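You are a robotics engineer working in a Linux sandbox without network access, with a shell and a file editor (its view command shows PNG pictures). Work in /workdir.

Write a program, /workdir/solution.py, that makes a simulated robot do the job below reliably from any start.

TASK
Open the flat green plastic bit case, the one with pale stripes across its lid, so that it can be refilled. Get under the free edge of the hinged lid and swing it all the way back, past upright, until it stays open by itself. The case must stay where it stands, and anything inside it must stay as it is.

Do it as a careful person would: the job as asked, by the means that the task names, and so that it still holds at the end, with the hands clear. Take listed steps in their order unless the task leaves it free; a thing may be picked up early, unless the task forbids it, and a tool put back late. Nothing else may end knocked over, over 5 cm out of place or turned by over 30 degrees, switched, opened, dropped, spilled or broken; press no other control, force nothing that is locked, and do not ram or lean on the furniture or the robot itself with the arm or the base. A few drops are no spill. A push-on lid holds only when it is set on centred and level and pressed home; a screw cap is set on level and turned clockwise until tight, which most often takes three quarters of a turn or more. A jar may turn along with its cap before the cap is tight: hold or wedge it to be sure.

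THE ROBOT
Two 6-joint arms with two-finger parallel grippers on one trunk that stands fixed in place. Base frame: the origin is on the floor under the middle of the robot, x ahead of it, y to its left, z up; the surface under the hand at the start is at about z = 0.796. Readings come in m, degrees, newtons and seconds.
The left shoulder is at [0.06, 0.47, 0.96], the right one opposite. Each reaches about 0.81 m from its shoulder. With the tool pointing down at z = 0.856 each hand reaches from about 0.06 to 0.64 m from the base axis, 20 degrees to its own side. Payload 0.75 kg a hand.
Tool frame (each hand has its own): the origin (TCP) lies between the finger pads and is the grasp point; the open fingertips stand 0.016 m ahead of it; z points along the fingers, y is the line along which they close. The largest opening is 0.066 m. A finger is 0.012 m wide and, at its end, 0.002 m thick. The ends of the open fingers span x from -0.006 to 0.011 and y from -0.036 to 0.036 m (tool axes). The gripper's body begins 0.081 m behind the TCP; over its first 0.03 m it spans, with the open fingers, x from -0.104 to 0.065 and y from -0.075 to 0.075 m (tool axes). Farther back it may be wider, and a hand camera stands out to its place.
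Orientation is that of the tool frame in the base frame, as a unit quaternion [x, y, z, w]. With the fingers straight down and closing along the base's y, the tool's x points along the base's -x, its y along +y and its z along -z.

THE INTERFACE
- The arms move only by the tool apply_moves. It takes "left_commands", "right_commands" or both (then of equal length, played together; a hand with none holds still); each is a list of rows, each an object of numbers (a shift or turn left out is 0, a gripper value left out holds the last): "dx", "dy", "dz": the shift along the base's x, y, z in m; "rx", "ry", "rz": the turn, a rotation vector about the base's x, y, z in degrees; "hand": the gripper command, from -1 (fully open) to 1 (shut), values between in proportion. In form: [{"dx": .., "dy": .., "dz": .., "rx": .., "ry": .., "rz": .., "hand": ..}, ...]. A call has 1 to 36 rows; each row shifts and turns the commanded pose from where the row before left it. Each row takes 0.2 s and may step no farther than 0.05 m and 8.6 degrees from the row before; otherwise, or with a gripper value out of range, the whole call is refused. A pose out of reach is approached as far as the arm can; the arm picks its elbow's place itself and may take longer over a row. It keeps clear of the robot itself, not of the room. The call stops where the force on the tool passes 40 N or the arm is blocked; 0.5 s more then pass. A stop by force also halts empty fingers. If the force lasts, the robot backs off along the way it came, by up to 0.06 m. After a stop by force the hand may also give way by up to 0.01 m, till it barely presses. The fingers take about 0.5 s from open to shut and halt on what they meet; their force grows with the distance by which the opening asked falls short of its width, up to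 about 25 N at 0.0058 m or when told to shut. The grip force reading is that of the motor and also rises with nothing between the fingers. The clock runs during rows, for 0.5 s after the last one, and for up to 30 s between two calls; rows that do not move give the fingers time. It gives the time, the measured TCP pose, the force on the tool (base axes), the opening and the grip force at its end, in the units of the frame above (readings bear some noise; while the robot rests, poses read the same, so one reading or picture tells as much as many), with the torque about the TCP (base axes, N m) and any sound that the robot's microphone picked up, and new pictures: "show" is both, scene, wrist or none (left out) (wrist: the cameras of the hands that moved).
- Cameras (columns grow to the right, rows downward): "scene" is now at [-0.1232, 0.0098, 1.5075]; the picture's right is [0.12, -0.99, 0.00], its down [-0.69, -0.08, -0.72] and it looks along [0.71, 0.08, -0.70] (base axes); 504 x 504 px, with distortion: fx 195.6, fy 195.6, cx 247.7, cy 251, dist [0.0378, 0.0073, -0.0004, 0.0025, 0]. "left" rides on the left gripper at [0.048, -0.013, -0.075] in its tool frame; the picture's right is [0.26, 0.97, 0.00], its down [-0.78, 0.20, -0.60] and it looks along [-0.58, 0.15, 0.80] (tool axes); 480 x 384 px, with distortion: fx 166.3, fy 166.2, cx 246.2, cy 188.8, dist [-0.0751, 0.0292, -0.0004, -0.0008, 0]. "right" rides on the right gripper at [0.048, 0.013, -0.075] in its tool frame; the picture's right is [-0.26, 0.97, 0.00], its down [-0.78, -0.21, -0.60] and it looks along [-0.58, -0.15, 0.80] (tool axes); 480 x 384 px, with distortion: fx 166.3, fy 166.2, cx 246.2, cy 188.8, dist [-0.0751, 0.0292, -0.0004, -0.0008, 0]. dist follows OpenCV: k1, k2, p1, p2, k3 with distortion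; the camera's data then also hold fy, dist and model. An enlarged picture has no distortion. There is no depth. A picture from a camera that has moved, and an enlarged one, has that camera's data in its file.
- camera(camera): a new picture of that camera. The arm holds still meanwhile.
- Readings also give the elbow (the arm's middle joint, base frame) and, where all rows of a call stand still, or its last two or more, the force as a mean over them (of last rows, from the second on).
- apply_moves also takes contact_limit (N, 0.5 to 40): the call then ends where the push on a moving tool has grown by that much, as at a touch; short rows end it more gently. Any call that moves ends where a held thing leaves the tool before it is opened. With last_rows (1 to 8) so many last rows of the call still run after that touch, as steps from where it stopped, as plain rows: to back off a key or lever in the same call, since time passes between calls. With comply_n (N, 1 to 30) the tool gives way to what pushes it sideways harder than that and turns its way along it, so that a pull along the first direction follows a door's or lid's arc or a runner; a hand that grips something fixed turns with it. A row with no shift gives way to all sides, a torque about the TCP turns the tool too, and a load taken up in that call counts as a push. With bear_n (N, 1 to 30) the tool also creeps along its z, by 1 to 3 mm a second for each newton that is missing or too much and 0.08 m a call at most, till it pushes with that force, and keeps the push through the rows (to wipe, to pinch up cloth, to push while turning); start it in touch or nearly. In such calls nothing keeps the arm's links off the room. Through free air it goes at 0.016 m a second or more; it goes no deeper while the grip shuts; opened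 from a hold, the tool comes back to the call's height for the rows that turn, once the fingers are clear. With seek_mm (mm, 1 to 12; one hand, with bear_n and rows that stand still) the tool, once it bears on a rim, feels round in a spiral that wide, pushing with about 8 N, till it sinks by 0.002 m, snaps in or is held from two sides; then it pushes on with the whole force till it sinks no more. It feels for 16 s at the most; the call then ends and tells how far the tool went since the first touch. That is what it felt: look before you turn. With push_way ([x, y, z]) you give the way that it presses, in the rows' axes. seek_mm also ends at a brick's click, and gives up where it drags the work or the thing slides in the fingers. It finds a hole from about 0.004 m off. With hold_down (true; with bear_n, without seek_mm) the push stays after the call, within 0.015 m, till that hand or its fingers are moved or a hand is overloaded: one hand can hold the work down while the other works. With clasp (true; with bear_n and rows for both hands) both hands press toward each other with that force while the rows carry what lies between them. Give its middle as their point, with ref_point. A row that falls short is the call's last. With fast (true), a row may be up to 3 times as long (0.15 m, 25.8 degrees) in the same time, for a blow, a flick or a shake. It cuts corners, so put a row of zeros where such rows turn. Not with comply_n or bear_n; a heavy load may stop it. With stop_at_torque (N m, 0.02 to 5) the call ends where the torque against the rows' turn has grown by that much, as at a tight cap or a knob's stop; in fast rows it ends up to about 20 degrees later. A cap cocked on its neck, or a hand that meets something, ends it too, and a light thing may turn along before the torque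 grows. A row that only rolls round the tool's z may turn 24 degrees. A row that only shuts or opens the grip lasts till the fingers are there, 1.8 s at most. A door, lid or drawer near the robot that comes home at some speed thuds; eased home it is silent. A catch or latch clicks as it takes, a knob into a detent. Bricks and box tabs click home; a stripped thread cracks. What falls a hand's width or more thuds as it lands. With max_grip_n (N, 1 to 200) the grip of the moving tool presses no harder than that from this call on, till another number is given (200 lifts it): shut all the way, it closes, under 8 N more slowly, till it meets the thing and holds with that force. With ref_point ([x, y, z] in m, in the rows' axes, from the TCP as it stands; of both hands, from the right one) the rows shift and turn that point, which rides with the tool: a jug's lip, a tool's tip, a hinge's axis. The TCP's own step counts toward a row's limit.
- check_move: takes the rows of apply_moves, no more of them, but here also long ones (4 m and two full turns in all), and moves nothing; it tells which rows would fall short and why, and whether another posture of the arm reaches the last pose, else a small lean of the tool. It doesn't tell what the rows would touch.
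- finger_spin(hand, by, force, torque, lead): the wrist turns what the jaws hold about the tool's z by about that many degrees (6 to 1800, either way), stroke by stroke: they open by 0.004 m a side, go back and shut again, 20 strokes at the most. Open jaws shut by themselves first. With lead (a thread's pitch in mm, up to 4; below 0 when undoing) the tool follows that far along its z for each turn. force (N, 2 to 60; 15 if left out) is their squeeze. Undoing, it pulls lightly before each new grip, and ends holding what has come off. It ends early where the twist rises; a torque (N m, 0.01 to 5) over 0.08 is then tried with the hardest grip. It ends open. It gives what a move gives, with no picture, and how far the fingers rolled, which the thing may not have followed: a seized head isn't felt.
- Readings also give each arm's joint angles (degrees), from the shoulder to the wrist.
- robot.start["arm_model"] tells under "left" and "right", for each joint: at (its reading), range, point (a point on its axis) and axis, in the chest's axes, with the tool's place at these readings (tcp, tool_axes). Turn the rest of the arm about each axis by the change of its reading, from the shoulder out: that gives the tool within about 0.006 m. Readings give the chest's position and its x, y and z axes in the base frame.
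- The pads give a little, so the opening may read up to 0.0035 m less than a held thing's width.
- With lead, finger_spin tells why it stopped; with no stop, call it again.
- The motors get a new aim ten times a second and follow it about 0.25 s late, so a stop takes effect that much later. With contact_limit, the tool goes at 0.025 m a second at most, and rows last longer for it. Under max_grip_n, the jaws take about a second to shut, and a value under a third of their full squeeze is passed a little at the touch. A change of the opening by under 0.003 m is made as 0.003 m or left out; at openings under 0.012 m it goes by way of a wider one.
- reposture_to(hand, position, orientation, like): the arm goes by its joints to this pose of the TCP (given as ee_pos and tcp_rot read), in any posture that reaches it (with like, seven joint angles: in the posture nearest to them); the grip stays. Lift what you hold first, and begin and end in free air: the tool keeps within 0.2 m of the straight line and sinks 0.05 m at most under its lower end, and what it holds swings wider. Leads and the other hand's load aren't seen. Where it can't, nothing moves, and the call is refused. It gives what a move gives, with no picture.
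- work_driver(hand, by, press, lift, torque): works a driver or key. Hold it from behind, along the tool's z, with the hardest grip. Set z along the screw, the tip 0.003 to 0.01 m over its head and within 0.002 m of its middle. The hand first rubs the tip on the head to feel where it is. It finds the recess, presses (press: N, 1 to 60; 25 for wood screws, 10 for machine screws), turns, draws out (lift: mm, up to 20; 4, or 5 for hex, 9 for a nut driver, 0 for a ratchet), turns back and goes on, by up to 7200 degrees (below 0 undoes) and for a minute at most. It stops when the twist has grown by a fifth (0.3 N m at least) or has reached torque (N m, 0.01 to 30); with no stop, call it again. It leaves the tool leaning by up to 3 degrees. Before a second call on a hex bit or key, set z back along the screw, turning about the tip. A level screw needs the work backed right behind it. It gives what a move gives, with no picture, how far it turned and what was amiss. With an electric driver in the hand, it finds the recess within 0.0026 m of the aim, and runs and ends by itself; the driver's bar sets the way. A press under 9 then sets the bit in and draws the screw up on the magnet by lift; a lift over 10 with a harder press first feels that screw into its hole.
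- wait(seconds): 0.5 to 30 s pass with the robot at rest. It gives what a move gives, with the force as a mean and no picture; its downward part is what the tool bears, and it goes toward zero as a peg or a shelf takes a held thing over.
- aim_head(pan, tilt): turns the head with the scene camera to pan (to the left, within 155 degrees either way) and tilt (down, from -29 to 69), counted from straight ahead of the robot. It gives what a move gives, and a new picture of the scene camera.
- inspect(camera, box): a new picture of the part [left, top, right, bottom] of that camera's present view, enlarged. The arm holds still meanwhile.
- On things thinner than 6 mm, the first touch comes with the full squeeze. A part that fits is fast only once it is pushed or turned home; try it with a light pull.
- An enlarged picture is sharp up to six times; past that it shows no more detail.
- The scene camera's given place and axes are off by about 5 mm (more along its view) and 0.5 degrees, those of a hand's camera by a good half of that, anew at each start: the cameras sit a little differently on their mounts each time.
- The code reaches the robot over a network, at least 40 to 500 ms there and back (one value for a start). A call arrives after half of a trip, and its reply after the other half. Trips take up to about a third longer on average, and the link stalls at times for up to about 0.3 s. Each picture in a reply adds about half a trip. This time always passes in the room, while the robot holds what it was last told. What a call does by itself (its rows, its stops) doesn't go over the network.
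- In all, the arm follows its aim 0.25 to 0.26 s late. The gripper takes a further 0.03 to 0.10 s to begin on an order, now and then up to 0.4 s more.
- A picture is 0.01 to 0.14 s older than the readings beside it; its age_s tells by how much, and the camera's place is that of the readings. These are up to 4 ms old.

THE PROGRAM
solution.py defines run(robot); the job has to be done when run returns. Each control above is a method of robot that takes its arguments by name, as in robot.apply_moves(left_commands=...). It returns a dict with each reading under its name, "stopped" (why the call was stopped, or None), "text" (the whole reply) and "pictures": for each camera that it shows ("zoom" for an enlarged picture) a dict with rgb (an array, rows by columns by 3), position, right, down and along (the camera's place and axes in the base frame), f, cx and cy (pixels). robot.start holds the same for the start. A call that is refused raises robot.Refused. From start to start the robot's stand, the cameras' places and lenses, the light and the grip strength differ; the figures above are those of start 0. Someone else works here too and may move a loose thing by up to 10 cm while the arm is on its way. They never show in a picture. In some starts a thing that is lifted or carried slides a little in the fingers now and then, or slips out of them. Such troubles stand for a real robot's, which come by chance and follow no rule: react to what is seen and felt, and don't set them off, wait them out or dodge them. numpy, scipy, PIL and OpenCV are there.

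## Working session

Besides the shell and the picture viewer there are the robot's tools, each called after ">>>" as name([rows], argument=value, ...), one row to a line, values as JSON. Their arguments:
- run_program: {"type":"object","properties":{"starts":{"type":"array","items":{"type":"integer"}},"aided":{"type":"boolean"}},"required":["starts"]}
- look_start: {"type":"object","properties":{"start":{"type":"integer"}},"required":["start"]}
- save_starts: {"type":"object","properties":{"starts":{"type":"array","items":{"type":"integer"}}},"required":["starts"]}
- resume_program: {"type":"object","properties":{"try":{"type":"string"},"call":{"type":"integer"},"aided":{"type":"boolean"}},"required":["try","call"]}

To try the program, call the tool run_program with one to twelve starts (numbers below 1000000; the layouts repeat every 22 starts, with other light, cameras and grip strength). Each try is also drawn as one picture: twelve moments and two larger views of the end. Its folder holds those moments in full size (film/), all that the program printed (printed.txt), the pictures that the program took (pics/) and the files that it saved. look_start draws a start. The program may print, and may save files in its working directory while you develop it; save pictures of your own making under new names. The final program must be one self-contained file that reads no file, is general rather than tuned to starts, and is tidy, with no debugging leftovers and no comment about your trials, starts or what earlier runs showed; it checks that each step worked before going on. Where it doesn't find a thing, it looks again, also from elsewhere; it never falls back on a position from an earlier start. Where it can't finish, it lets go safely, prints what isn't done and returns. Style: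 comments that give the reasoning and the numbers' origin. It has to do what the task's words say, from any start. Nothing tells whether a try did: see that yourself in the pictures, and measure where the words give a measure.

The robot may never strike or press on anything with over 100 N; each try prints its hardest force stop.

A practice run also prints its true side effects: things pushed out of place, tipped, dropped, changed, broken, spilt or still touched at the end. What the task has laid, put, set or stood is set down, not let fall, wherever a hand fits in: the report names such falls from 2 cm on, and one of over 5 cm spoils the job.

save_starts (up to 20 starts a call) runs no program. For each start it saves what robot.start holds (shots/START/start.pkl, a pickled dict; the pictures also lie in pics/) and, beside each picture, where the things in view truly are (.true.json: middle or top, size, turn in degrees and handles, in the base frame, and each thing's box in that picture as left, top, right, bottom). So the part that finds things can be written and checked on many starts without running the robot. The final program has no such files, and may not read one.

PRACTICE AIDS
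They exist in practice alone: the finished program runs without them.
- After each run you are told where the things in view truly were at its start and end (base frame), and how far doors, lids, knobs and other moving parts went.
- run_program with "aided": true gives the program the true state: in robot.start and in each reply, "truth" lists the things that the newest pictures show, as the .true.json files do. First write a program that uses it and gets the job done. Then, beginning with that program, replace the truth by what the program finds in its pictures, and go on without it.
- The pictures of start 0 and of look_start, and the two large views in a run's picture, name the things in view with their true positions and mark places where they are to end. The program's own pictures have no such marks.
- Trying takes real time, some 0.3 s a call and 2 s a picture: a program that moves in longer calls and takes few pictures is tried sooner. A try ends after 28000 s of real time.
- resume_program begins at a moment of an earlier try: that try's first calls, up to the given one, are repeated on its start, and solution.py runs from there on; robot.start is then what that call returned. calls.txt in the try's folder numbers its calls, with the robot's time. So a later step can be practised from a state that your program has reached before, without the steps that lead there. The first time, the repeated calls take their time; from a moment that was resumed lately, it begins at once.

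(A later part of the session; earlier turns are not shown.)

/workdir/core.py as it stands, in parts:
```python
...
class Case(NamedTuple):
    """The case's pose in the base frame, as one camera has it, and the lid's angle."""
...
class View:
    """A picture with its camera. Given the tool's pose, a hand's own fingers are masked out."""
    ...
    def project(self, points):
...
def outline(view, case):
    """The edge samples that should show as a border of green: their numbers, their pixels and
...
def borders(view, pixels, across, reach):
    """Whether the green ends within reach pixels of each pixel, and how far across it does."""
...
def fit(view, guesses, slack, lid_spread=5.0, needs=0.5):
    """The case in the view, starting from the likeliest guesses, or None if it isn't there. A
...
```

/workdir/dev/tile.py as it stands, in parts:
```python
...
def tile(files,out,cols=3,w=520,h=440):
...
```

```bash
cd /workdir && cat dev/vis.py; ls dev; ls runs/008_start3/pics | head -30; cat runs/008_start3/pics/$(ls runs/008_start3/pics | grep right.json | sed -n 2p)
```

```text
import cv2, numpy as np
from scipy.spatial.transform import Rotation as Rot
D=dict(wall=2.5,floor=4.0,side=5.0,thick=10.0,under=1.2,front=9.0,back=6.0,tab0=-1.0,tab1=5.5,tabr=134.5,tabw=25.0,
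       lab0=58.,lab1=73.,laby0=20.,laby1=22.,tt=0.,s0=15.0,s1=44.,s2=76.5,s3=102.0,tw=52.5,lw=52.5,ll=130.0,tl=130.,th=16.5,lb=1.,tb=1.,fr=129.5)
def parts(d):
    tw,lw,tl,th,tb=d['tw'],d['lw'],d['tl'],d['th'],d['tb']; w=d['wall']; u,t=d['under'],d['thick']
    P=[(0,1,(-tl,-tw,-th),(-tb,-tw+w,d['tt'])),(0,1,(-tl,tw-w,-th),(-tb,tw,d['tt'])),
       (0,1,(-tl,-tw,-th),(-tl+w,tw,d['tt'])),(0,1,(-tb-w,-tw,-th),(-tb,tw,d['tt'])),
       (0,0,(-tl+w,-tw+w,-th),(-tb-w,tw-w,-th+d['floor'])),
       (1,1,(-d['ll'],-lw,u),(-d['lb'],-lw+d['side'],t)),(1,1,(-d['ll'],lw-d['side'],u),(-d['lb'],lw,t)),
       (1,1,(-d['fr'],-lw+d['side'],u),(-130+d['front'],lw-d['side'],t)),(1,1,(-d['back'],-lw+d['side'],u),(-d['lb'],lw-d['side'],t)),
       (1,1,(-d['tabr'],-d['tabw'],d['tab0']),(-129,d['tabw'],d['tab1'])),
       (1,1,(-d['lab1'],-d['laby0'],t),(-d['lab0'],d['laby1'],t+.5)),
       (1,2,(-d['s1'],-lw,t),(-d['s0'],lw,t+.5)),(1,2,(-d['s3'],-lw,t),(-d['s2'],lw,t+.5)),(1,2,(-9,-lw,t),(0,lw,t+.5))]
    return np.array([p[0] for p in P],bool),np.array([p[1] for p in P]),np.array([p[2] for p in P])/1e3,np.array([p[3] for p in P])/1e3
class Model:
    def __init__(s,d):
        s.lid,s.kind,s.lo,s.hi=parts(d)
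        pts=[];dirs=[];own=[]
        _,_,lo0,hi0=parts(D)
        for i in np.flatnonzero(s.kind==1):
            lo,hi=s.lo[i],s.hi[i]
            for a in range(3):
                e=0.002 if s.lid[i] else 0.009
                n=int((hi0[i,a]-lo0[i,a]-2*e)/0.003)
                if n<2: continue
                b,c=(a+1)%3,(a+2)%3
                for vb in (lo[b],hi[b]):
                    for vc in (lo[c],hi[c]):
                        p=np.zeros((n,3)); p[:,a]=np.linspace(lo[a]+e,hi[a]-e,n); p[:,b]=vb; p[:,c]=vc
                        pts.append(p); dirs.append(np.tile(np.eye(3)[a],(n,1))); own.append(np.full(n,i))
        s.pts=np.vstack(pts); s.dirs=np.vstack(dirs); s.own=np.concatenate(own); s.onlid=s.lid[s.own]
    def cast(s,pose,eye,rays):
        Rm,t,ang=pose
        best=np.full(len(rays),np.inf); kind=np.full(len(rays),-1)
        for onlid in (False,True):
            M=Rm@Rot.from_euler('y',ang*onlid,degrees=True).as_matrix()
            o=(eye-t)@M; inv=1/(rays@M+1e-12)
            for i in np.flatnonzero(s.lid==onlid):
                a=(s.lo[i]-o)*inv; b=(s.hi[i]-o)*inv
                n=np.minimum(a,b).max(1); f=np.maximum(a,b).min(1)
                h=(n<f)&(n>0)&(n<best); best[h]=n[h]; kind[h]=s.kind[i]
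        return kind,best
    def world(s,pose,pts,onlid):
        Rm,t,ang=pose
        q=np.where(onlid[:,None],pts@Rot.from_euler('y',ang,degrees=True).as_matrix().T,pts)
        return q@Rm.T+t
class View:
    def __init__(s,p):
        s.rgb=p['rgb']; s.eye=np.array(p['position'],float)
        s.ax=Rot.from_matrix(np.array([p['right'],p['down'],p['along']]).T).as_matrix()
        s.f=p['f']; s.K=np.array([[p['f'],0,p['cx']],[0,p.get('fy',p['f']),p['cy']],[0,0,1.]]); s.dist=np.array(p.get('dist',np.zeros(5)),float)
        im=cv2.GaussianBlur(s.rgb.astype(np.float32),(0,0),0.7)
        s.ex=im[...,1]-np.maximum(im[...,0],im[...,2]); s.ratio=s.ex/(im[...,1]+15)
        s.green=s.ratio>0.22
    def project(s,P):
        c=(np.atleast_2d(P)-s.eye)@s.ax; c[:,2]=np.maximum(c[:,2],1e-3)
        x,y=c[:,0]/c[:,2],c[:,1]/c[:,2]; r2=x*x+y*y; k1,k2,p1,p2,k3=s.dist
        g=1+r2*(k1+r2*(k2+r2*k3))
        return np.c_[s.K[0,0]*(x*g+2*p1*x*y+p2*(r2+2*x*x))+s.K[0,2],s.K[1,1]*(y*g+p1*(r2+2*y*y)+2*p2*x*y)+s.K[1,2]]
    def rays(s,uv):
        n=cv2.undistortPoints(np.asarray(uv,float).reshape(-1,1,2),s.K,s.dist).reshape(-1,2)
        r=np.c_[n,np.ones(len(n))]@s.ax.T
        return r/np.linalg.norm(r,axis=1,keepdims=True)
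def sample(img,uv):
    return cv2.remap(img,uv[...,0].astype(np.float32),uv[...,1].astype(np.float32),cv2.INTER_LINEAR,borderMode=cv2.BORDER_REPLICATE)
def outline(m,v,pose,hidden=None):
    P=m.world(pose,m.pts,m.onlid); uv=v.project(P)
    H,W=v.green.shape
    ok=(uv[:,0]>4)&(uv[:,0]<W-5)&(uv[:,1]>4)&(uv[:,1]<H-5)&((P-v.eye)@v.ax[:,2]>0.02)
    idx=np.flatnonzero(ok)
    if hidden is not None: idx=idx[~hidden[uv[idx,1].astype(int),uv[idx,0].astype(int)]]
    if len(idx)==0: return idx,uv[idx],uv[idx]
    P=P[idx];uv=uv[idx]
    tg=v.project(m.world(pose,m.pts[idx]+1e-3*m.dirs[idx],m.onlid[idx]))-uv
    n=np.c_[-tg[:,1],tg[:,0]]/(np.linalg.norm(tg,axis=1,keepdims=True)+1e-9)
    rng=np.linalg.norm(P-v.eye,axis=1)
    def side(k): return m.cast(pose,v.eye,v.rays(uv+k*n))
    (ka,da),(kb,db)=side(0.15),side(-0.15)
    ga,gb=ka==1,kb==1
    keep=(ga!=gb)&(np.abs(np.where(ga,da,db)-rng)<0.004)&(np.minimum(da,db)>rng-0.004)
    keep&=((side(2.0)[0]==1)==ga)&((side(-2.0)[0]==1)==gb)
    n[ga]*=-1
    return idx[keep],uv[keep],n[keep]
def find_edges(v,uv,n,reach):
    ts=np.arange(-reach-2,reach+2.01,0.5)
    pos=uv[:,None]+ts[None,:,None]*n[:,None]
    ex,ra=sample(v.ex,pos),sample(v.ratio,pos)
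    drop=ex[:,3:-5]-ex[:,5:-3]; tt=ts[4:-4]
    ok=(ra[:,:-8]>0.2)&(ra[:,8:]<0.6*ra[:,:-8])
    pk=np.zeros_like(ok); pk[:,1:-1]=(drop[:,1:-1]>=drop[:,:-2])&(drop[:,1:-1]>drop[:,2:])
    sc=np.where(ok&pk&(drop>2),np.sqrt(np.abs(drop))*np.exp(-(tt/reach)**2),0)
    j=np.clip(sc.argmax(1),1,len(tt)-2); r=np.arange(len(uv))
    a,b,c=drop[r,j-1],drop[r,j],drop[r,j+1]
    return sc.max(1)>0, tt[j]+0.25*np.clip((a-c)/(a-2*b+c-1e-6),-1,1)
MID=np.array([-0.065,0,0])
def nudge(pose,x):
    Rm,t,ang=pose
    R2=Rot.from_rotvec(x[3:6],degrees=True).as_matrix()@Rm
    return R2,t+Rm@MID-R2@MID+x[:3]/1e3,ang+x[6]
def refine(m,v,pose,sig,reaches=(12,12,8,8,5,5,3,3,3),hidden=None):
    tot=np.zeros(7); sig=np.array(sig,float)
    for reach in reaches:
        idx,uv,n=outline(m,v,pose,hidden)
        if len(idx)<10: return pose,None
        ok,off=find_edges(v,uv,n,reach)
        pts,ol=m.pts[idx],m.onlid[idx]
        J=np.stack([((v.project(m.world(nudge(pose,e*0.1),pts,ol))-uv)*n).sum(1)/0.1 for e in np.eye(7)],1)
        x=np.zeros(7); sc=reach/5
        for it in range(6):
            w=ok/(1+((off-J@x)/(sc*(3 if it==0 else 1)))**2)/(3*sc)**2
            A=J.T@(w[:,None]*J)+np.diag(sig**-2)
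            x=np.linalg.solve(A,J.T@(w*off)-tot/sig**2)
        pose=nudge(pose,x); tot+=x
    res=off-J@x; good=ok&(np.abs(res)<1.5)
    return pose,dict(tray=(good[~ol].sum(),(~ol).sum()),lid=(good[ol].sum(),ol.sum()),sd=np.sqrt(np.diag(np.linalg.inv(A))),idx=idx,uv=uv+(J@x)[:,None]*n,n=n,good=good,ok=ok,res=res,rms=np.sqrt(np.mean(res[good]**2)),J=J)
def align(m,v,pose,maxdeg=10):
    H,W=v.green.shape; st=3
    uv=np.stack(np.meshgrid(np.arange(1,W,st),np.arange(1,H,st)),-1)
    kind=m.cast(pose,v.eye,v.rays(uv.reshape(-1,2)))[0].reshape(uv.shape[:2])
    pred=cv2.GaussianBlur((kind==1).astype(np.float32),(0,0),1); obs=v.green[1::st,1::st].astype(np.float32)
    k=int(min(v.f*np.radians(maxdeg),120)/st)
    c=cv2.matchTemplate(cv2.copyMakeBorder(obs,k,k,k,k,cv2.BORDER_CONSTANT,value=0),pred,cv2.TM_CCORR)
    j=np.array(cv2.minMaxLoc(c)[3])-k
    mid=uv[kind==1].mean(0); a,b=v.rays([mid,mid+j*st])
    Q=Rot.from_rotvec(np.cross(a,b)).as_matrix()
    return Q@pose[0],v.eye+Q@(pose[1]-v.eye),pose[2]
def draw(v,info,k=2):
    im=cv2.resize(v.rgb,None,fx=k,fy=k,interpolation=cv2.INTER_CUBIC)
    for p,g in zip(info['uv'],info['good']): cv2.circle(im,tuple(np.round((p+.5)*k-.5).astype(int).tolist()),1,(255,0,255) if g else (255,160,0),-1)
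    return im
def load(f):
    import json; from PIL import Image
    p=json.load(open(f[:-4]+'.json')); p['rgb']=np.array(Image.open(f).convert('RGB')); return p

FINGER=np.array([(0.008,0.032,0.017),(-0.007,0.032,0.017),(0.008,0.037,0.017),(0.021,0.033,-0.035),(0.016,0.056,-0.025),(-0.024,0.032,-0.040),(-0.02,0.07,-0.045),(0.014,0.09,-0.05),(-0.045,0.035,-0.085)])
CAM={'right':([0.048,0.013,-0.075],[[-0.256,0.967,0],[-0.776,-0.206,-0.597],[-0.577,-0.153,0.802]]),'left':([0.048,-0.013,-0.075],[[0.256,0.967,0],[-0.776,0.206,-0.597],[-0.577,0.153,0.802]])}
def toolpose(v,h):
    p,A=CAM[h]; Rt=v.ax@Rot.from_matrix(np.array(A)).as_matrix()
    return Rt,v.eye-Rt@p
def fingers(v,Rt,tcp,grow=0.004):
    m=np.zeros(v.green.shape,np.uint8)
    for sg in (1,-1):
        uv=v.project((FINGER*[1,sg,1])@Rt.T+tcp)
        hull=cv2.convexHull(np.round(uv).astype(np.int32))
        cv2.fillConvexPoly(m,hull,1)
        if grow: cv2.polylines(m,[hull],True,1,int(2*grow/0.1*v.f))
    return m>0
a.png
joints.py
sheet.py
sheet0.png
sheet1.png
summ.py
t1.py
t2.py
t3.py
t4.py
tile.py
vis.py
wrap.py
000_left.json
000_left.png
000_right.json
000_right.png
000_scene.json
000_scene.png
001_scene.json
001_scene.png
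002_zoom.json
002_zoom.png
003_left.json
003_left.png
005_zoom.json
005_zoom.png
006_zoom.json
006_zoom.png
007_right.json
007_right.png
008_right.json
008_right.png
013_scene.json
013_scene.png
014_zoom.json
014_zoom.png
015_left.json
015_left.png
017_zoom.json
017_zoom.png
018_zoom.json
018_zoom.png
{"position": [0.1846, 0.0073, 0.9537], "right": [0.16, 0.9698, 0.1839], "down": [0.1228, -0.2044, 0.9712], "along": [0.9794, -0.1327, -0.1518], "f": 166.3, "cx": 246.2, "cy": 188.8, "fy": 166.2, "dist": [-0.0751, 0.0292, -0.0004, -0.0008, 0], "model": "radial", "age_s": 0.03}
```

```bash
cd /workdir && cat > dev/over.py <<'E'
import sys,json,re,pickle,glob,importlib
sys.path.insert(0,'/workdir')
import numpy as np,cv2
from PIL import Image
from scipy.spatial.transform import Rotation as R
import core as C
def load(f):
    p=json.load(open(f[:-4]+'.json')); p['rgb']=np.array(Image.open(f).convert('RGB')); return p
CAM={'right':([0.048,0.013,-0.075],[[-0.256,0.967,0],[-0.776,-0.206,-0.597],[-0.577,-0.153,0.802]]),'left':([0.048,-0.013,-0.075],[[0.256,0.967,0],[-0.776,0.206,-0.597],[-0.577,0.153,0.802]])}
def view(f,h):
    p=load(f); ax=np.array([p['right'],p['down'],p['along']]).T
    q,A=CAM[h]; Rt=R.from_matrix(ax).as_matrix()@R.from_matrix(np.array(A)).as_matrix()
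    v=C.View(p,(np.array(p['position'])-Rt@q,Rt)); v.rgb=p['rgb']; v.tool=(np.array(p['position'])-Rt@q,Rt); return v
def draw(v,c,k=2):
    im=cv2.resize(v.rgb,None,fx=k,fy=k,interpolation=cv2.INTER_CUBIC)
    w,px,ac=C.outline(v,c); f,o=C.borders(v,px,ac,3); g=f&(np.abs(o)<1.5)
    for p,a,b in zip(px,g,f): cv2.circle(im,tuple(np.round((p+.5)*k-.5).astype(int).tolist()),2,(255,0,255) if a else ((0,255,255) if b else (255,160,0)),-1)
    return im,g.mean(),len(g)
if __name__=='__main__':
    f,h=sys.argv[1:3]; H=np.array(eval(sys.argv[3]))/1e3; r=eval(sys.argv[4]); lid=float(sys.argv[5])
    v=view(f,h); c=C.Case(R.from_rotvec(r,degrees=True).as_matrix(),H,lid)
    c=C.fit(v,[c],8,lid_spread=1,needs=0.2)
    im,m,n=draw(v,c,3); print(m,n,c)
    Image.fromarray(im).save(sys.argv[6])
E
python3 dev/over.py runs/008_start3/pics/008_right.png right "[475,-15,805]" "[1.4,1.7,-2]" 21.4 dev/o1.png
```

```text
0.501628664495114 307 Case(axes=array([[ 0.99898637,  0.03637449,  0.02651659],
       [-0.03558716,  0.99892863, -0.02958296],
       [-0.02756425,  0.02860933,  0.99921055]]), hinge=array([ 0.47502442, -0.01570707,  0.80596459]), lid=np.float64(21.452989237895686))
```

View /workdir/dev/o1.png

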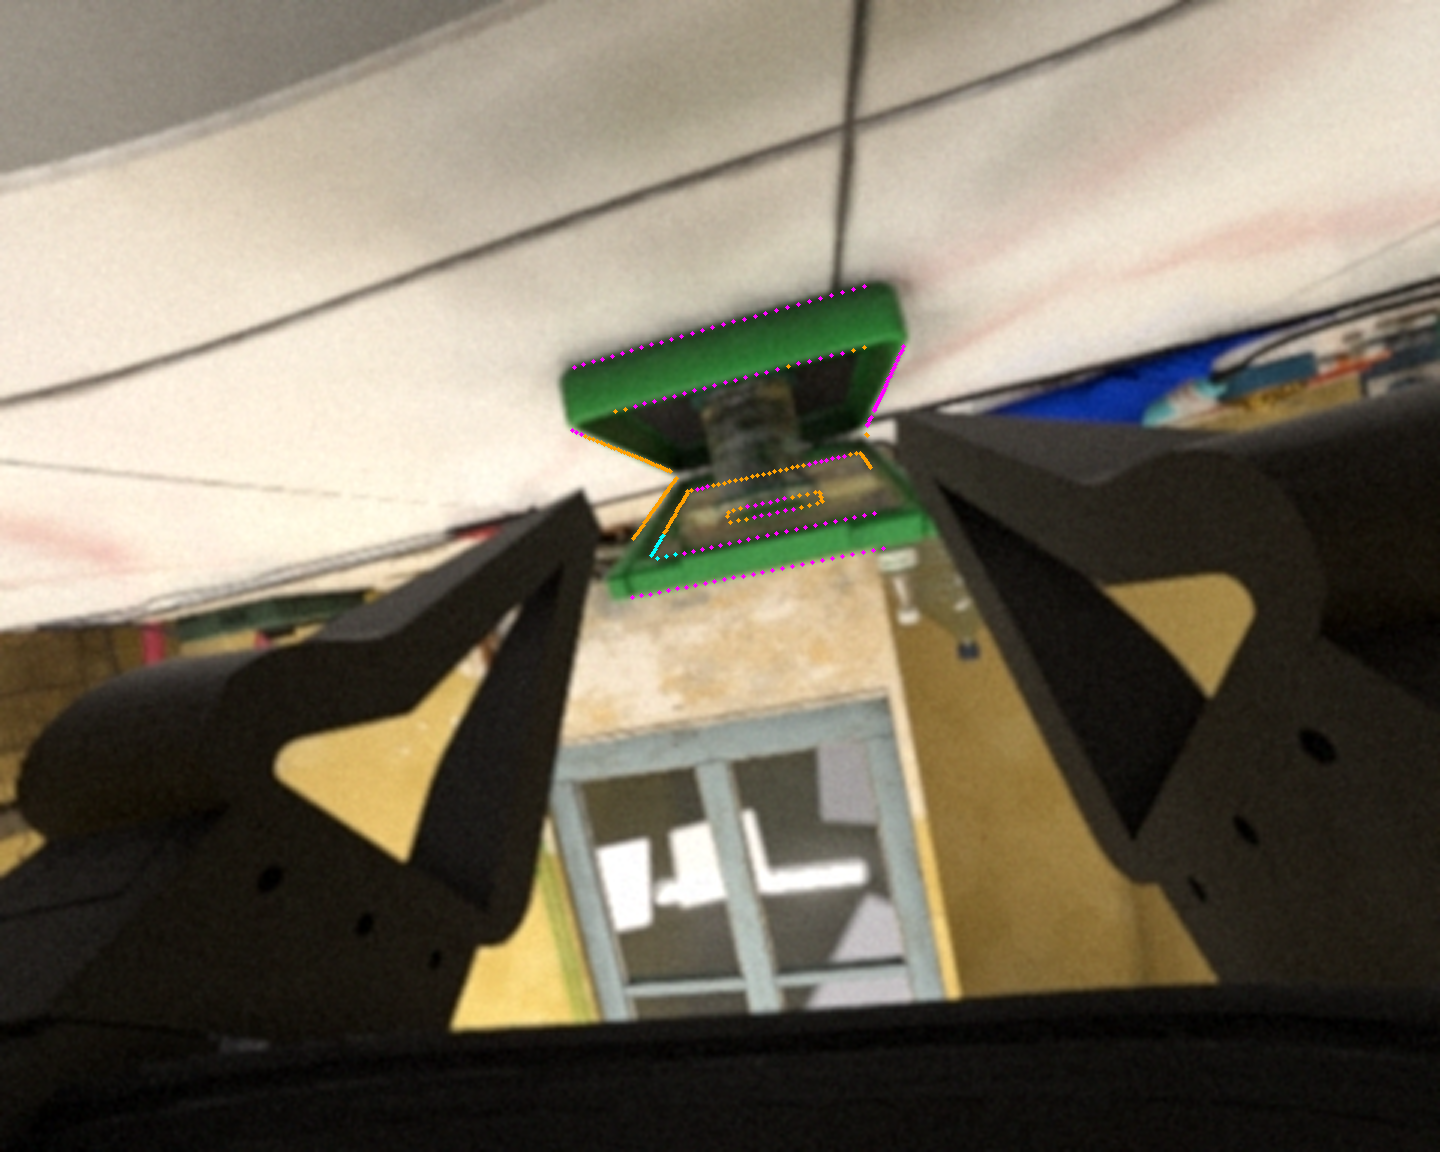

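```bash
cd /workdir && cut -c1-150 runs/008_start16/printed.txt | tail -n +22 | grep -v "fit right" | awk '!(/TRUE/ && ++c%1)' | head -120; ls runs/008_start16 runs/008_start16/film
```

```text
     tip [-108.0, 0.9, 23.1] r=110.4 ang=12.1
  fit left m=[0.81, 0.81, 0.81] H=[410.2, 4.4, 806.7] r=[0.5, 4.8, 3.6] lid=25.4 0.4s
move right t=22.8 by [3.6, -0.9, 13.0] at [0.3026, 0.0085, 0.8576] |F|=9 
  TRUE lid 26.5 [0.352, 0.0, 0.805] -91.0 0 [0.344, 0.013, 0.822] -91.0 0
  TRUE lid 26.6 [0.352, 0.0, 0.805] -91.0 0 [0.344, 0.013, 0.822] -91.0 0
  fit left m=[0.81, 0.81, 0.81] H=[410.3, 4.5, 806.8] r=[0.6, 4.8, 3.5] lid=26.6 0.5s
     tip [-106.5, -2.7, 23.8] r=109.2 ang=12.6
move right t=25.2 by [1.5, 2.7, 11.1] at [0.3047, 0.0107, 0.8613] |F|=8 
  TRUE lid 28.7 [0.352, 0.0, 0.805] -91.0 0 [0.344, 0.013, 0.822] -91.0 0
  TRUE lid 28.8 [0.352, 0.0, 0.805] -91.0 0 [0.344, 0.013, 0.822] -91.0 0
  fit left m=[0.82, 0.83, 0.82] H=[410.7, 5.2, 807.2] r=[0.7, 4.7, 3.7] lid=28.8 0.5s
     tip [-105.1, -0.2, 27.5] r=108.6 ang=14.7
move right t=27.6 by [2.1, 0.3, 13.3] at [0.3067, 0.0125, 0.8757] |F|=9 
  TRUE lid 33.4 [0.352, 0.0, 0.805] -91.0 0 [0.344, 0.013, 0.822] -91.0 0
  TRUE lid 33.5 [0.352, 0.0, 0.805] -91.0 0 [0.344, 0.013, 0.822] -91.0 0
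  fit left m=[0.85, 0.84, 0.85] H=[410.9, 5.4, 807.5] r=[0.6, 4.7, 3.7] lid=33.4 0.5s
     tip [-103.5, 1.7, 42.1] r=111.7 ang=22.1
move right t=30.1 by [6.3, -1.4, 10.9] at [0.3114, 0.0119, 0.8866] |F|=8 
  TRUE lid 38.1 [0.352, 0.0, 0.805] -91.0 0 [0.344, 0.013, 0.822] -91.0 0
  fit left m=[0.86, 0.86, 0.86] H=[411.0, 6.2, 807.7] r=[0.7, 4.8, 3.7] lid=38.0 0.5s
     tip [-98.5, 1.2, 52.9] r=111.8 ang=28.2
move right t=32.5 by [7.8, -0.9, 10.7] at [0.3197, 0.0112, 0.8974] |F|=8 
  TRUE lid 43.8 [0.352, 0.0, 0.805] -91.0 0 [0.344, 0.013, 0.822] -91.0 0
  fit left m=[0.89, 0.88, 0.88] H=[411.2, 6.3, 807.7] r=[0.7, 4.9, 3.6] lid=43.7 0.6s
     tip [-89.9, 0.7, 63.6] r=110.2 ang=35.3
move right t=35.0 by [7.9, -0.3, 10.9] at [0.328, 0.0094, 0.907] |F|=9 
  TRUE lid 49.3 [0.352, 0.0, 0.805] -91.0 0 [0.344, 0.013, 0.822] -91.0 0
  fit left m=[0.82, 0.82, 0.82] H=[411.2, 6.4, 808.0] r=[0.6, 4.8, 3.6] lid=49.3 0.6s
     tip [-82.4, -1.3, 72.9] r=110.0 ang=41.5
move right t=37.6 by [8.9, 1.6, 10.0] at [0.3374, 0.0129, 0.9164] |F|=9 
  TRUE lid 55.0 [0.352, 0.0, 0.805] -91.0 0 [0.344, 0.013, 0.822] -91.0 0
  TRUE lid 55.1 [0.352, 0.0, 0.805] -91.0 0 [0.344, 0.013, 0.822] -91.0 0
  fit left m=[0.83, 0.83, 0.84] H=[410.9, 6.0, 807.4] r=[1.0, 4.9, 3.5] lid=55.0 0.6s
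     tip [-72.7, 2.9, 82.1] r=109.6 ang=48.5
move right t=40.1 by [8.0, -2.6, 7.7] at [0.3464, 0.0103, 0.9241] |F|=9 
  TRUE lid 60.7 [0.352, 0.0, 0.805] -91.0 0 [0.344, 0.013, 0.822] -91.0 0
  TRUE lid 60.8 [0.352, 0.0, 0.805] -91.0 0 [0.344, 0.013, 0.822] -91.0 0
  fit left m=[0.79, 0.79, 0.79] H=[410.9, 5.6, 807.0] r=[1.1, 5.0, 3.2] lid=60.6 0.7s
     tip [-63.7, 0.7, 89.9] r=110.2 ang=54.7
move right t=42.8 by [11.1, -0.3, 7.6] at [0.3564, 0.0095, 0.9309] |F|=8 
  TRUE lid 66.6 [0.352, 0.0, 0.805] -91.0 0 [0.344, 0.013, 0.822] -91.0 0
  TRUE lid 66.7 [0.352, 0.0, 0.805] -91.0 0 [0.344, 0.013, 0.822] -91.0 0
  fit left m=[0.84, 0.84, 0.84] H=[411.0, 5.8, 807.2] r=[1.2, 5.2, 3.1] lid=66.3 0.7s
     tip [-54.2, -0.2, 96.1] r=110.3 ang=60.6
move right t=45.4 by [11.9, 0.6, 6.3] at [0.369, 0.0109, 0.9401] |F|=8 
  TRUE lid 74.0 [0.352, 0.0, 0.805] -91.0 0 [0.344, 0.013, 0.822] -91.0 0
  TRUE lid 74.3 [0.352, 0.0, 0.805] -91.0 0 [0.344, 0.013, 0.822] -91.0 0
  fit left m=[0.77, 0.77, 0.77] H=[411.1, 7.1, 808.2] r=[1.3, 4.9, 3.5] lid=74.3 0.8s
     tip [-40.7, 2.1, 105.4] r=112.9 ang=68.9
move right t=47.9 by [9.7, -1.8, 0.8] at [0.3793, 0.01, 0.9443] |F|=5 
  TRUE lid 79.5 [0.352, 0.0, 0.805] -91.0 0 [0.344, 0.013, 0.822] -91.0 0
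  fit left m=[0.79, 0.79, 0.79] H=[411.3, 7.2, 808.0] r=[1.3, 5.1, 3.6] lid=79.2 0.9s
     tip [-31.2, 1.5, 109.3] r=113.7 ang=74.1
move right t=50.5 by [9.0, -1.3, -1.1] at [0.3874, 0.0087, 0.9457] |F|=10 
  TRUE lid 83.4 [0.352, 0.0, 0.805] -91.0 0 [0.344, 0.013, 0.822] -91.0 0
  fit left m=[0.74, 0.73, 0.73] H=[411.4, 7.2, 807.8] r=[1.2, 5.2, 3.6] lid=83.0 1.1s
     tip [-23.2, 0.4, 110.8] r=113.2 ang=78.2
move right t=53.4 by [10.8, -0.1, -0.9] at [0.3984, 0.0067, 0.9488] |F|=15 
  TRUE lid 89.7 [0.352, 0.0, 0.806] -91.0 1 [0.344, 0.013, 0.823] -91.0 1
  fit left m=[0.76, 0.75, 0.76] H=[411.6, 6.0, 809.4] r=[1.3, 4.4, 3.1] lid=89.5 0.9s
     tip [-10.4, -0.3, 112.5] r=113.0 ang=84.7
move right t=56.3 by [11.1, 0.5, -1.7] at [0.4091, 0.0075, 0.9519] |F|=19 
  TRUE lid 96.9 [0.352, 0.0, 0.808] -91.0 2 [0.344, 0.013, 0.824] -91.0 2
  TRUE lid 97.1 [0.352, 0.0, 0.808] -91.0 2 [0.344, 0.013, 0.824] -91.0 2
  fit left m=[0.8, 0.8, 0.8] H=[411.4, 7.0, 813.4] r=[1.4, 2.6, 3.4] lid=97.1 1.0s
     tip [5.3, -0.5, 111.8] r=112.0 ang=92.7
move right t=58.8 by [4.6, 0.1, 0.2] at [0.4143, 0.0076, 0.9519] |F|=17 
  TRUE lid 99.5 [0.352, 0.0, 0.808] -91.0 3 [0.344, 0.013, 0.825] -91.0 3
  TRUE lid 99.6 [0.352, 0.0, 0.808] -91.0 3 [0.344, 0.013, 0.825] -91.0 3
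  fit left m=[0.8, 0.8, 0.8] H=[411.3, 7.5, 814.3] r=[1.4, 2.3, 3.5] lid=99.6 1.0s
move right t=62.0 by [-95.2, -2.0, 39.1] at [0.3225, 0.0116, 0.9797] |F|=19 
  TRUE lid 100.0 [0.352, 0.0, 0.805] -91.0 0 [0.344, 0.013, 0.822] -91.0 0
  fit left m=[0.79, 0.79, 0.79] H=[411.7, 7.9, 808.2] r=[1.3, 5.0, 3.6] lid=100.0 1.5s
move left t=69.5 by [-89.4, 96.9, 55.6] at [0.2786, 0.2798, 1.0601] |F|=14 
move right t=72.7 by [-42.5, -291.6, 86.3] at [0.2822, -0.2801, 1.0782] |F|=7 
Done: the lid stands open by itself at 100 degrees.
runs/008_start16:
calls.txt
film
film.png
log.pkl
pics
printed.txt
solution.py

runs/008_start16/film:
00_0s.png
01_0s.png
02_15s.png
03_20s.png
04_28s.png
05_33s.png
06_43s.png
07_48s.png
08_53s.png
09_59s.png
10_69s.png
11_73s.png
```

```bash
cd /workdir && cut -c1-150 runs/008_start16/printed.txt | head -24; ls runs/008_start16/pics/*.png | xargs -n1 basename | tr '\n' ' '
```

```text
  TRUE lid 21.3 [0.35, 0.0, 0.805] -90.0 0 [0.342, 0.013, 0.822] -90.0 0
  fit scene m=[0.96, 0.33, 0.95] H=[422.9, 2.4, 798.0] r=[0.5, -0.5, -0.0] lid=21.2 7.9s
move left t=9.2 by [36.6, 66.1, -45.3] at [0.3694, 0.1831, 1.0104] |F|=5 
  fit left m=[0.84] H=[407.0, 4.1, 805.4] r=[-0.1, 5.6, 4.1] lid=21.4 0.2s
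     tip [-44.4, 170.4, 189.8] r=194.9 ang=76.8
  fit left m=[0.85, 0.85, 0.84] H=[407.7, 5.0, 806.3] r=[0.6, 4.7, 4.6] lid=21.5 0.4s
  fit left m=[0.85, 0.85, 0.84] H=[407.6, 4.5, 806.0] r=[0.6, 4.7, 4.5] lid=21.5 0.4s
move right t=13.2 by [-86.4, 165.1, -129.4] at [0.2297, -0.0018, 0.9186] |F|=17 
  fit right m=[0.94] H=[431.5, 14.1, 836.5] r=[0.5, -4.8, 2.4] lid=21.3 0.1s
     tip [-184.3, -7.4, 86.6] r=203.6 ang=25.2
move right t=15.0 by [21.0, 8.2, -45.3] at [0.2491, 0.0081, 0.8758] |F|=5 
  fit right m=[0.64] H=[423.2, 19.4, 834.0] r=[0.5, -2.8, 3.3] lid=21.3 0.1s
     tip [-158.8, -0.9, 41.6] r=164.1 ang=14.7
move right t=16.9 by [23.2, 2.3, -8.2] at [0.27, 0.0062, 0.8632] |F|=16 
  fit right m=[0.64] H=[421.7, 18.2, 832.6] r=[0.4, -2.8, 3.3] lid=21.1 0.1s
     tip [-137.1, -3.2, 29.3] r=140.2 ang=12.1
move right t=18.2 by [0.8, 3.2, 3.0] at [0.2704, 0.0105, 0.8659] |F|=16 
  fit right m=[0.6] H=[422.1, 18.3, 832.4] r=[0.4, -2.7, 3.3] lid=21.1 0.1s
     tip [-136.7, 1.0, 32.0] r=140.4 ang=13.2
move right t=20.5 by [29.4, 0.7, -8.6] at [0.299, 0.0099, 0.8577] |F|=15 
  TRUE lid 25.3 [0.352, 0.0, 0.805] -91.0 0 [0.344, 0.013, 0.822] -91.0 0
  fit right m=[0.66] H=[421.6, 15.1, 831.0] r=[0.7, -2.3, 2.8] lid=24.4 0.1s
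     tip [-108.0, 0.9, 23.1] r=110.4 ang=12.1
  fit left m=[0.81, 0.81, 0.81] H=[410.2, 4.4, 806.7] r=[0.5, 4.8, 3.6] lid=25.4 0.4s
000_left.png 000_right.png 000_scene.png 001_scene.png 002_zoom.png 003_left.png 005_zoom.png 006_zoom.png 007_right.png 008_right.png 010_right.png 011_right.png 012_right.png 014_zoom.png 015_right.png 016_zoom.png 017_right.png 018_zoom.png 019_right.png 021_zoom.png 022_right.png 023_zoom.png 024_right.png 025_zoom.png 027_right.png 028_zoom.png 029_right.png 030_zoom.png 032_right.png 033_zoom.png 034_right.png 035_zoom.png 037_right.png 038_zoom.png 039_right.png 040_zoom.png 042_right.png 043_zoom.png 044_right.png 046_zoom.png 047_right.png 048_zoom.png 049_right.png 051_zoom.png 055_zoom.png 
```

```bash
cd /workdir && cat > dev/lag.py <<'E'
import sys,re,numpy as np
for d in sys.argv[1:]:
    lid=None;out=[]
    for l in open(d+'/printed.txt'):
        g=re.match(r'  TRUE lid (\S+)',l)
        if g: lid=float(g[1])
        g=re.match(r'     tip .* r=(\S+) ang=(\S+)',l)
        if g and float(g[1])<125 and lid>21.6: out.append((lid,lid-float(g[2]),float(g[1])))
    print(d,' '.join(f'{a:.0f}:{b:+.1f}({c:.0f})' for a,b,c in out))
E
python3 dev/lag.py runs/007_start0 runs/008_start*
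python3 dev/tile.py dev/o2.png 3 640 512 runs/008_start16/pics/{014,023,035,044}_zoom.png runs/008_start16/pics/{046,048}_zoom.png 2>&1 | tail -1; cat dev/tile.py
```

```text
runs/007_start0 26:+4.2(111) 32:+3.2(110) 37:+2.2(110) 43:+1.1(112) 49:+0.1(112) 55:-1.1(109) 61:-1.7(110) 69:-1.4(114) 76:-2.0(118) 84:-2.4(124) 88:-5.6(110) 95:-6.5(112) 98:-7.1(112)
runs/008_start1 22:+7.4(109) 26:+5.3(112) 32:+4.5(110) 38:+2.9(110) 44:+1.7(110) 50:+1.0(110) 56:-0.1(110) 63:-1.0(110) 69:-1.4(110) 76:-1.7(112) 84:-0.9(116) 85:-1.2(117) 88:-1.4(117) 88:-2.8(112) 92:-5.9(106) 95:-5.7(109) 98:-5.9(109)
runs/008_start16 25:+13.2(110) 27:+14.0(109) 29:+14.1(109) 34:+11.4(112) 38:+9.9(112) 44:+8.5(110) 49:+7.8(110) 55:+6.6(110) 61:+6.1(110) 67:+6.1(110) 74:+5.4(113) 80:+5.4(114) 83:+5.2(113) 90:+5.0(113) 97:+4.4(112)
runs/008_start17 24:+10.1(109) 29:+7.8(110) 34:+6.5(110) 40:+5.0(109) 46:+3.9(110) 53:+2.9(109) 58:+2.3(109) 64:+1.4(109) 71:+0.6(110) 78:+0.9(113) 85:+1.3(116) 87:+1.3(116) 88:+0.1(112) 90:-2.8(106) 94:-2.9(110) 98:-3.1(110)
runs/008_start2 23:+11.3(108) 24:+10.8(108) 28:+8.9(110) 34:+7.0(111) 40:+5.8(110) 45:+4.6(110) 51:+3.6(110) 58:+3.3(110) 64:+2.7(111) 70:+1.7(111) 77:+1.8(114) 83:+2.0(116) 85:+2.2(116) 87:+1.9(116) 87:+0.1(111) 92:-1.5(106) 95:-1.4(109) 99:-1.3(111)
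runs/008_start3 24:+11.3(108) 25:+11.5(107) 28:+9.5(109) 33:+7.4(110) 39:+6.0(109) 44:+5.3(110) 50:+4.1(109) 56:+2.8(109) 63:+2.2(110) 71:+1.9(116) 73:+1.8(115) 76:+2.0(117) 78:+1.4(112) 83:+0.2(109) 91:+0.1(109) 98:-0.1(110)
runs/008_start7 22:+11.9(109) 26:+10.9(109) 31:+8.7(110) 36:+7.1(110) 42:+5.5(111) 48:+4.5(110) 54:+3.7(109) 60:+2.8(109) 66:+2.3(110) 73:+1.4(112) 80:+1.8(113) 86:+1.5(117) 88:+1.6(118) 90:+1.2(114) 92:-1.1(110) 96:-3.0(106) 99:-3.2(106)
FileNotFoundError: [Errno 2] No such file or directory: 'runs/008_start16/pics/044_zoom.png'
import sys,numpy as np,cv2
from PIL import Image
def tile(files,out,cols=3,w=520,h=440):
    T=[]
    for f in files:
        im=np.array(Image.open(f).convert('RGB')) if isinstance(f,str) else f
        k=min(w/im.shape[1],h/im.shape[0]); im=cv2.resize(im,None,fx=k,fy=k,interpolation=cv2.INTER_AREA if k<1 else cv2.INTER_CUBIC)
        t=np.zeros((h,w,3),np.uint8); t[:im.shape[0],:im.shape[1]]=im[:h,:w]
        if isinstance(f,str): cv2.putText(t,'/'.join(f.split('/')[-3::2]),(4,14),0,0.45,(255,0,0),1)
        T.append(t)
    while len(T)%cols: T.append(np.zeros((h,w,3),np.uint8))
    Image.fromarray(np.vstack([np.hstack(T[i:i+cols]) for i in range(0,len(T),cols)])).save(out)
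if __name__=='__main__':
    tile(sys.argv[5:],sys.argv[1],int(sys.argv[2]),int(sys.argv[3]),int(sys.argv[4]))
```

```bash
cd /workdir && cat > dev/t5.py <<'E'
import sys,pickle,numpy as np,cv2
sys.path.insert(0,'/workdir'); sys.path.insert(0,'/workdir/dev')
import core as C
from scipy.spatial.transform import Rotation as R
from tile import tile
T=[]
for s in [0,1,2,3,7,16,17,20,21,22,23,24]:
    st=pickle.load(open(f'shots/{s}/start.pkl','rb'))
    h='left' if s in(1,7,17) else 'right'
    p=st['pictures'][h]; tcp=np.array(st[h+'_ee_pos']); A=R.from_quat(st[h+'_tcp_rot']).as_matrix()
    v=C.View(p,(tcp,A)); print(s,h,((v.eye-tcp)@A*1e3).round(1),(v.axes[:,2]@A).round(3),p['f'],p['cx'],p['cy'],st[h+'_width'])
    k=3; im=cv2.resize(p['rgb'],None,fx=k,fy=k,interpolation=cv2.INTER_CUBIC)
    for q in v.project(np.array([(x,y,0.016) for x in(-.006,.006) for y in(-.033,.033)])@A.T+tcp):
        cv2.circle(im,tuple(((q+.5)*k-.5).round().astype(int).tolist()),3,(255,0,0),-1)
    T.append(im[100*k:240*k,150*k:350*k])
tile(T,'dev/o2.png',3,600,420)
E
python3 dev/t5.py
```

```text
0 right [ 48.5  12.1 -75.2] [-0.576 -0.152  0.803] 166.3 246.2 188.8 0.066
1 left [ 48.6 -13.4 -74.9] [-0.577  0.153  0.802] 166.3 246.2 188.8 0.066
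2 right [ 48.5  11.9 -74.7] [-0.578 -0.151  0.802] 166.3 246.2 188.8 0.0659
3 right [ 48.6  12.1 -74.8] [-0.577 -0.153  0.803] 166.3 246.2 188.8 0.0659
7 left [ 47.3 -13.1 -74.9] [-0.575  0.153  0.803] 166.3 246.2 188.8 0.0661
16 right [ 46.9  12.4 -73.5] [-0.577 -0.151  0.802] 166.3 246.2 188.8 0.0659
17 left [ 48.5 -13.6 -74.9] [-0.576  0.155  0.803] 166.3 246.2 188.8 0.066
20 right [ 48.6  12.9 -75. ] [-0.577 -0.153  0.802] 166.3 246.2 188.8 0.066
21 right [ 48.6  12.7 -75.2] [-0.576 -0.152  0.803] 166.3 246.2 188.8 0.066
22 right [ 48.3  12.3 -74.9] [-0.578 -0.152  0.802] 166.3 246.2 188.8 0.066
23 right [ 47.8  12.2 -75. ] [-0.577 -0.153  0.802] 166.3 246.2 188.8 0.0659
24 right [ 48.7  12.9 -74.9] [-0.577 -0.152  0.803] 166.3 246.2 188.8 0.066
```

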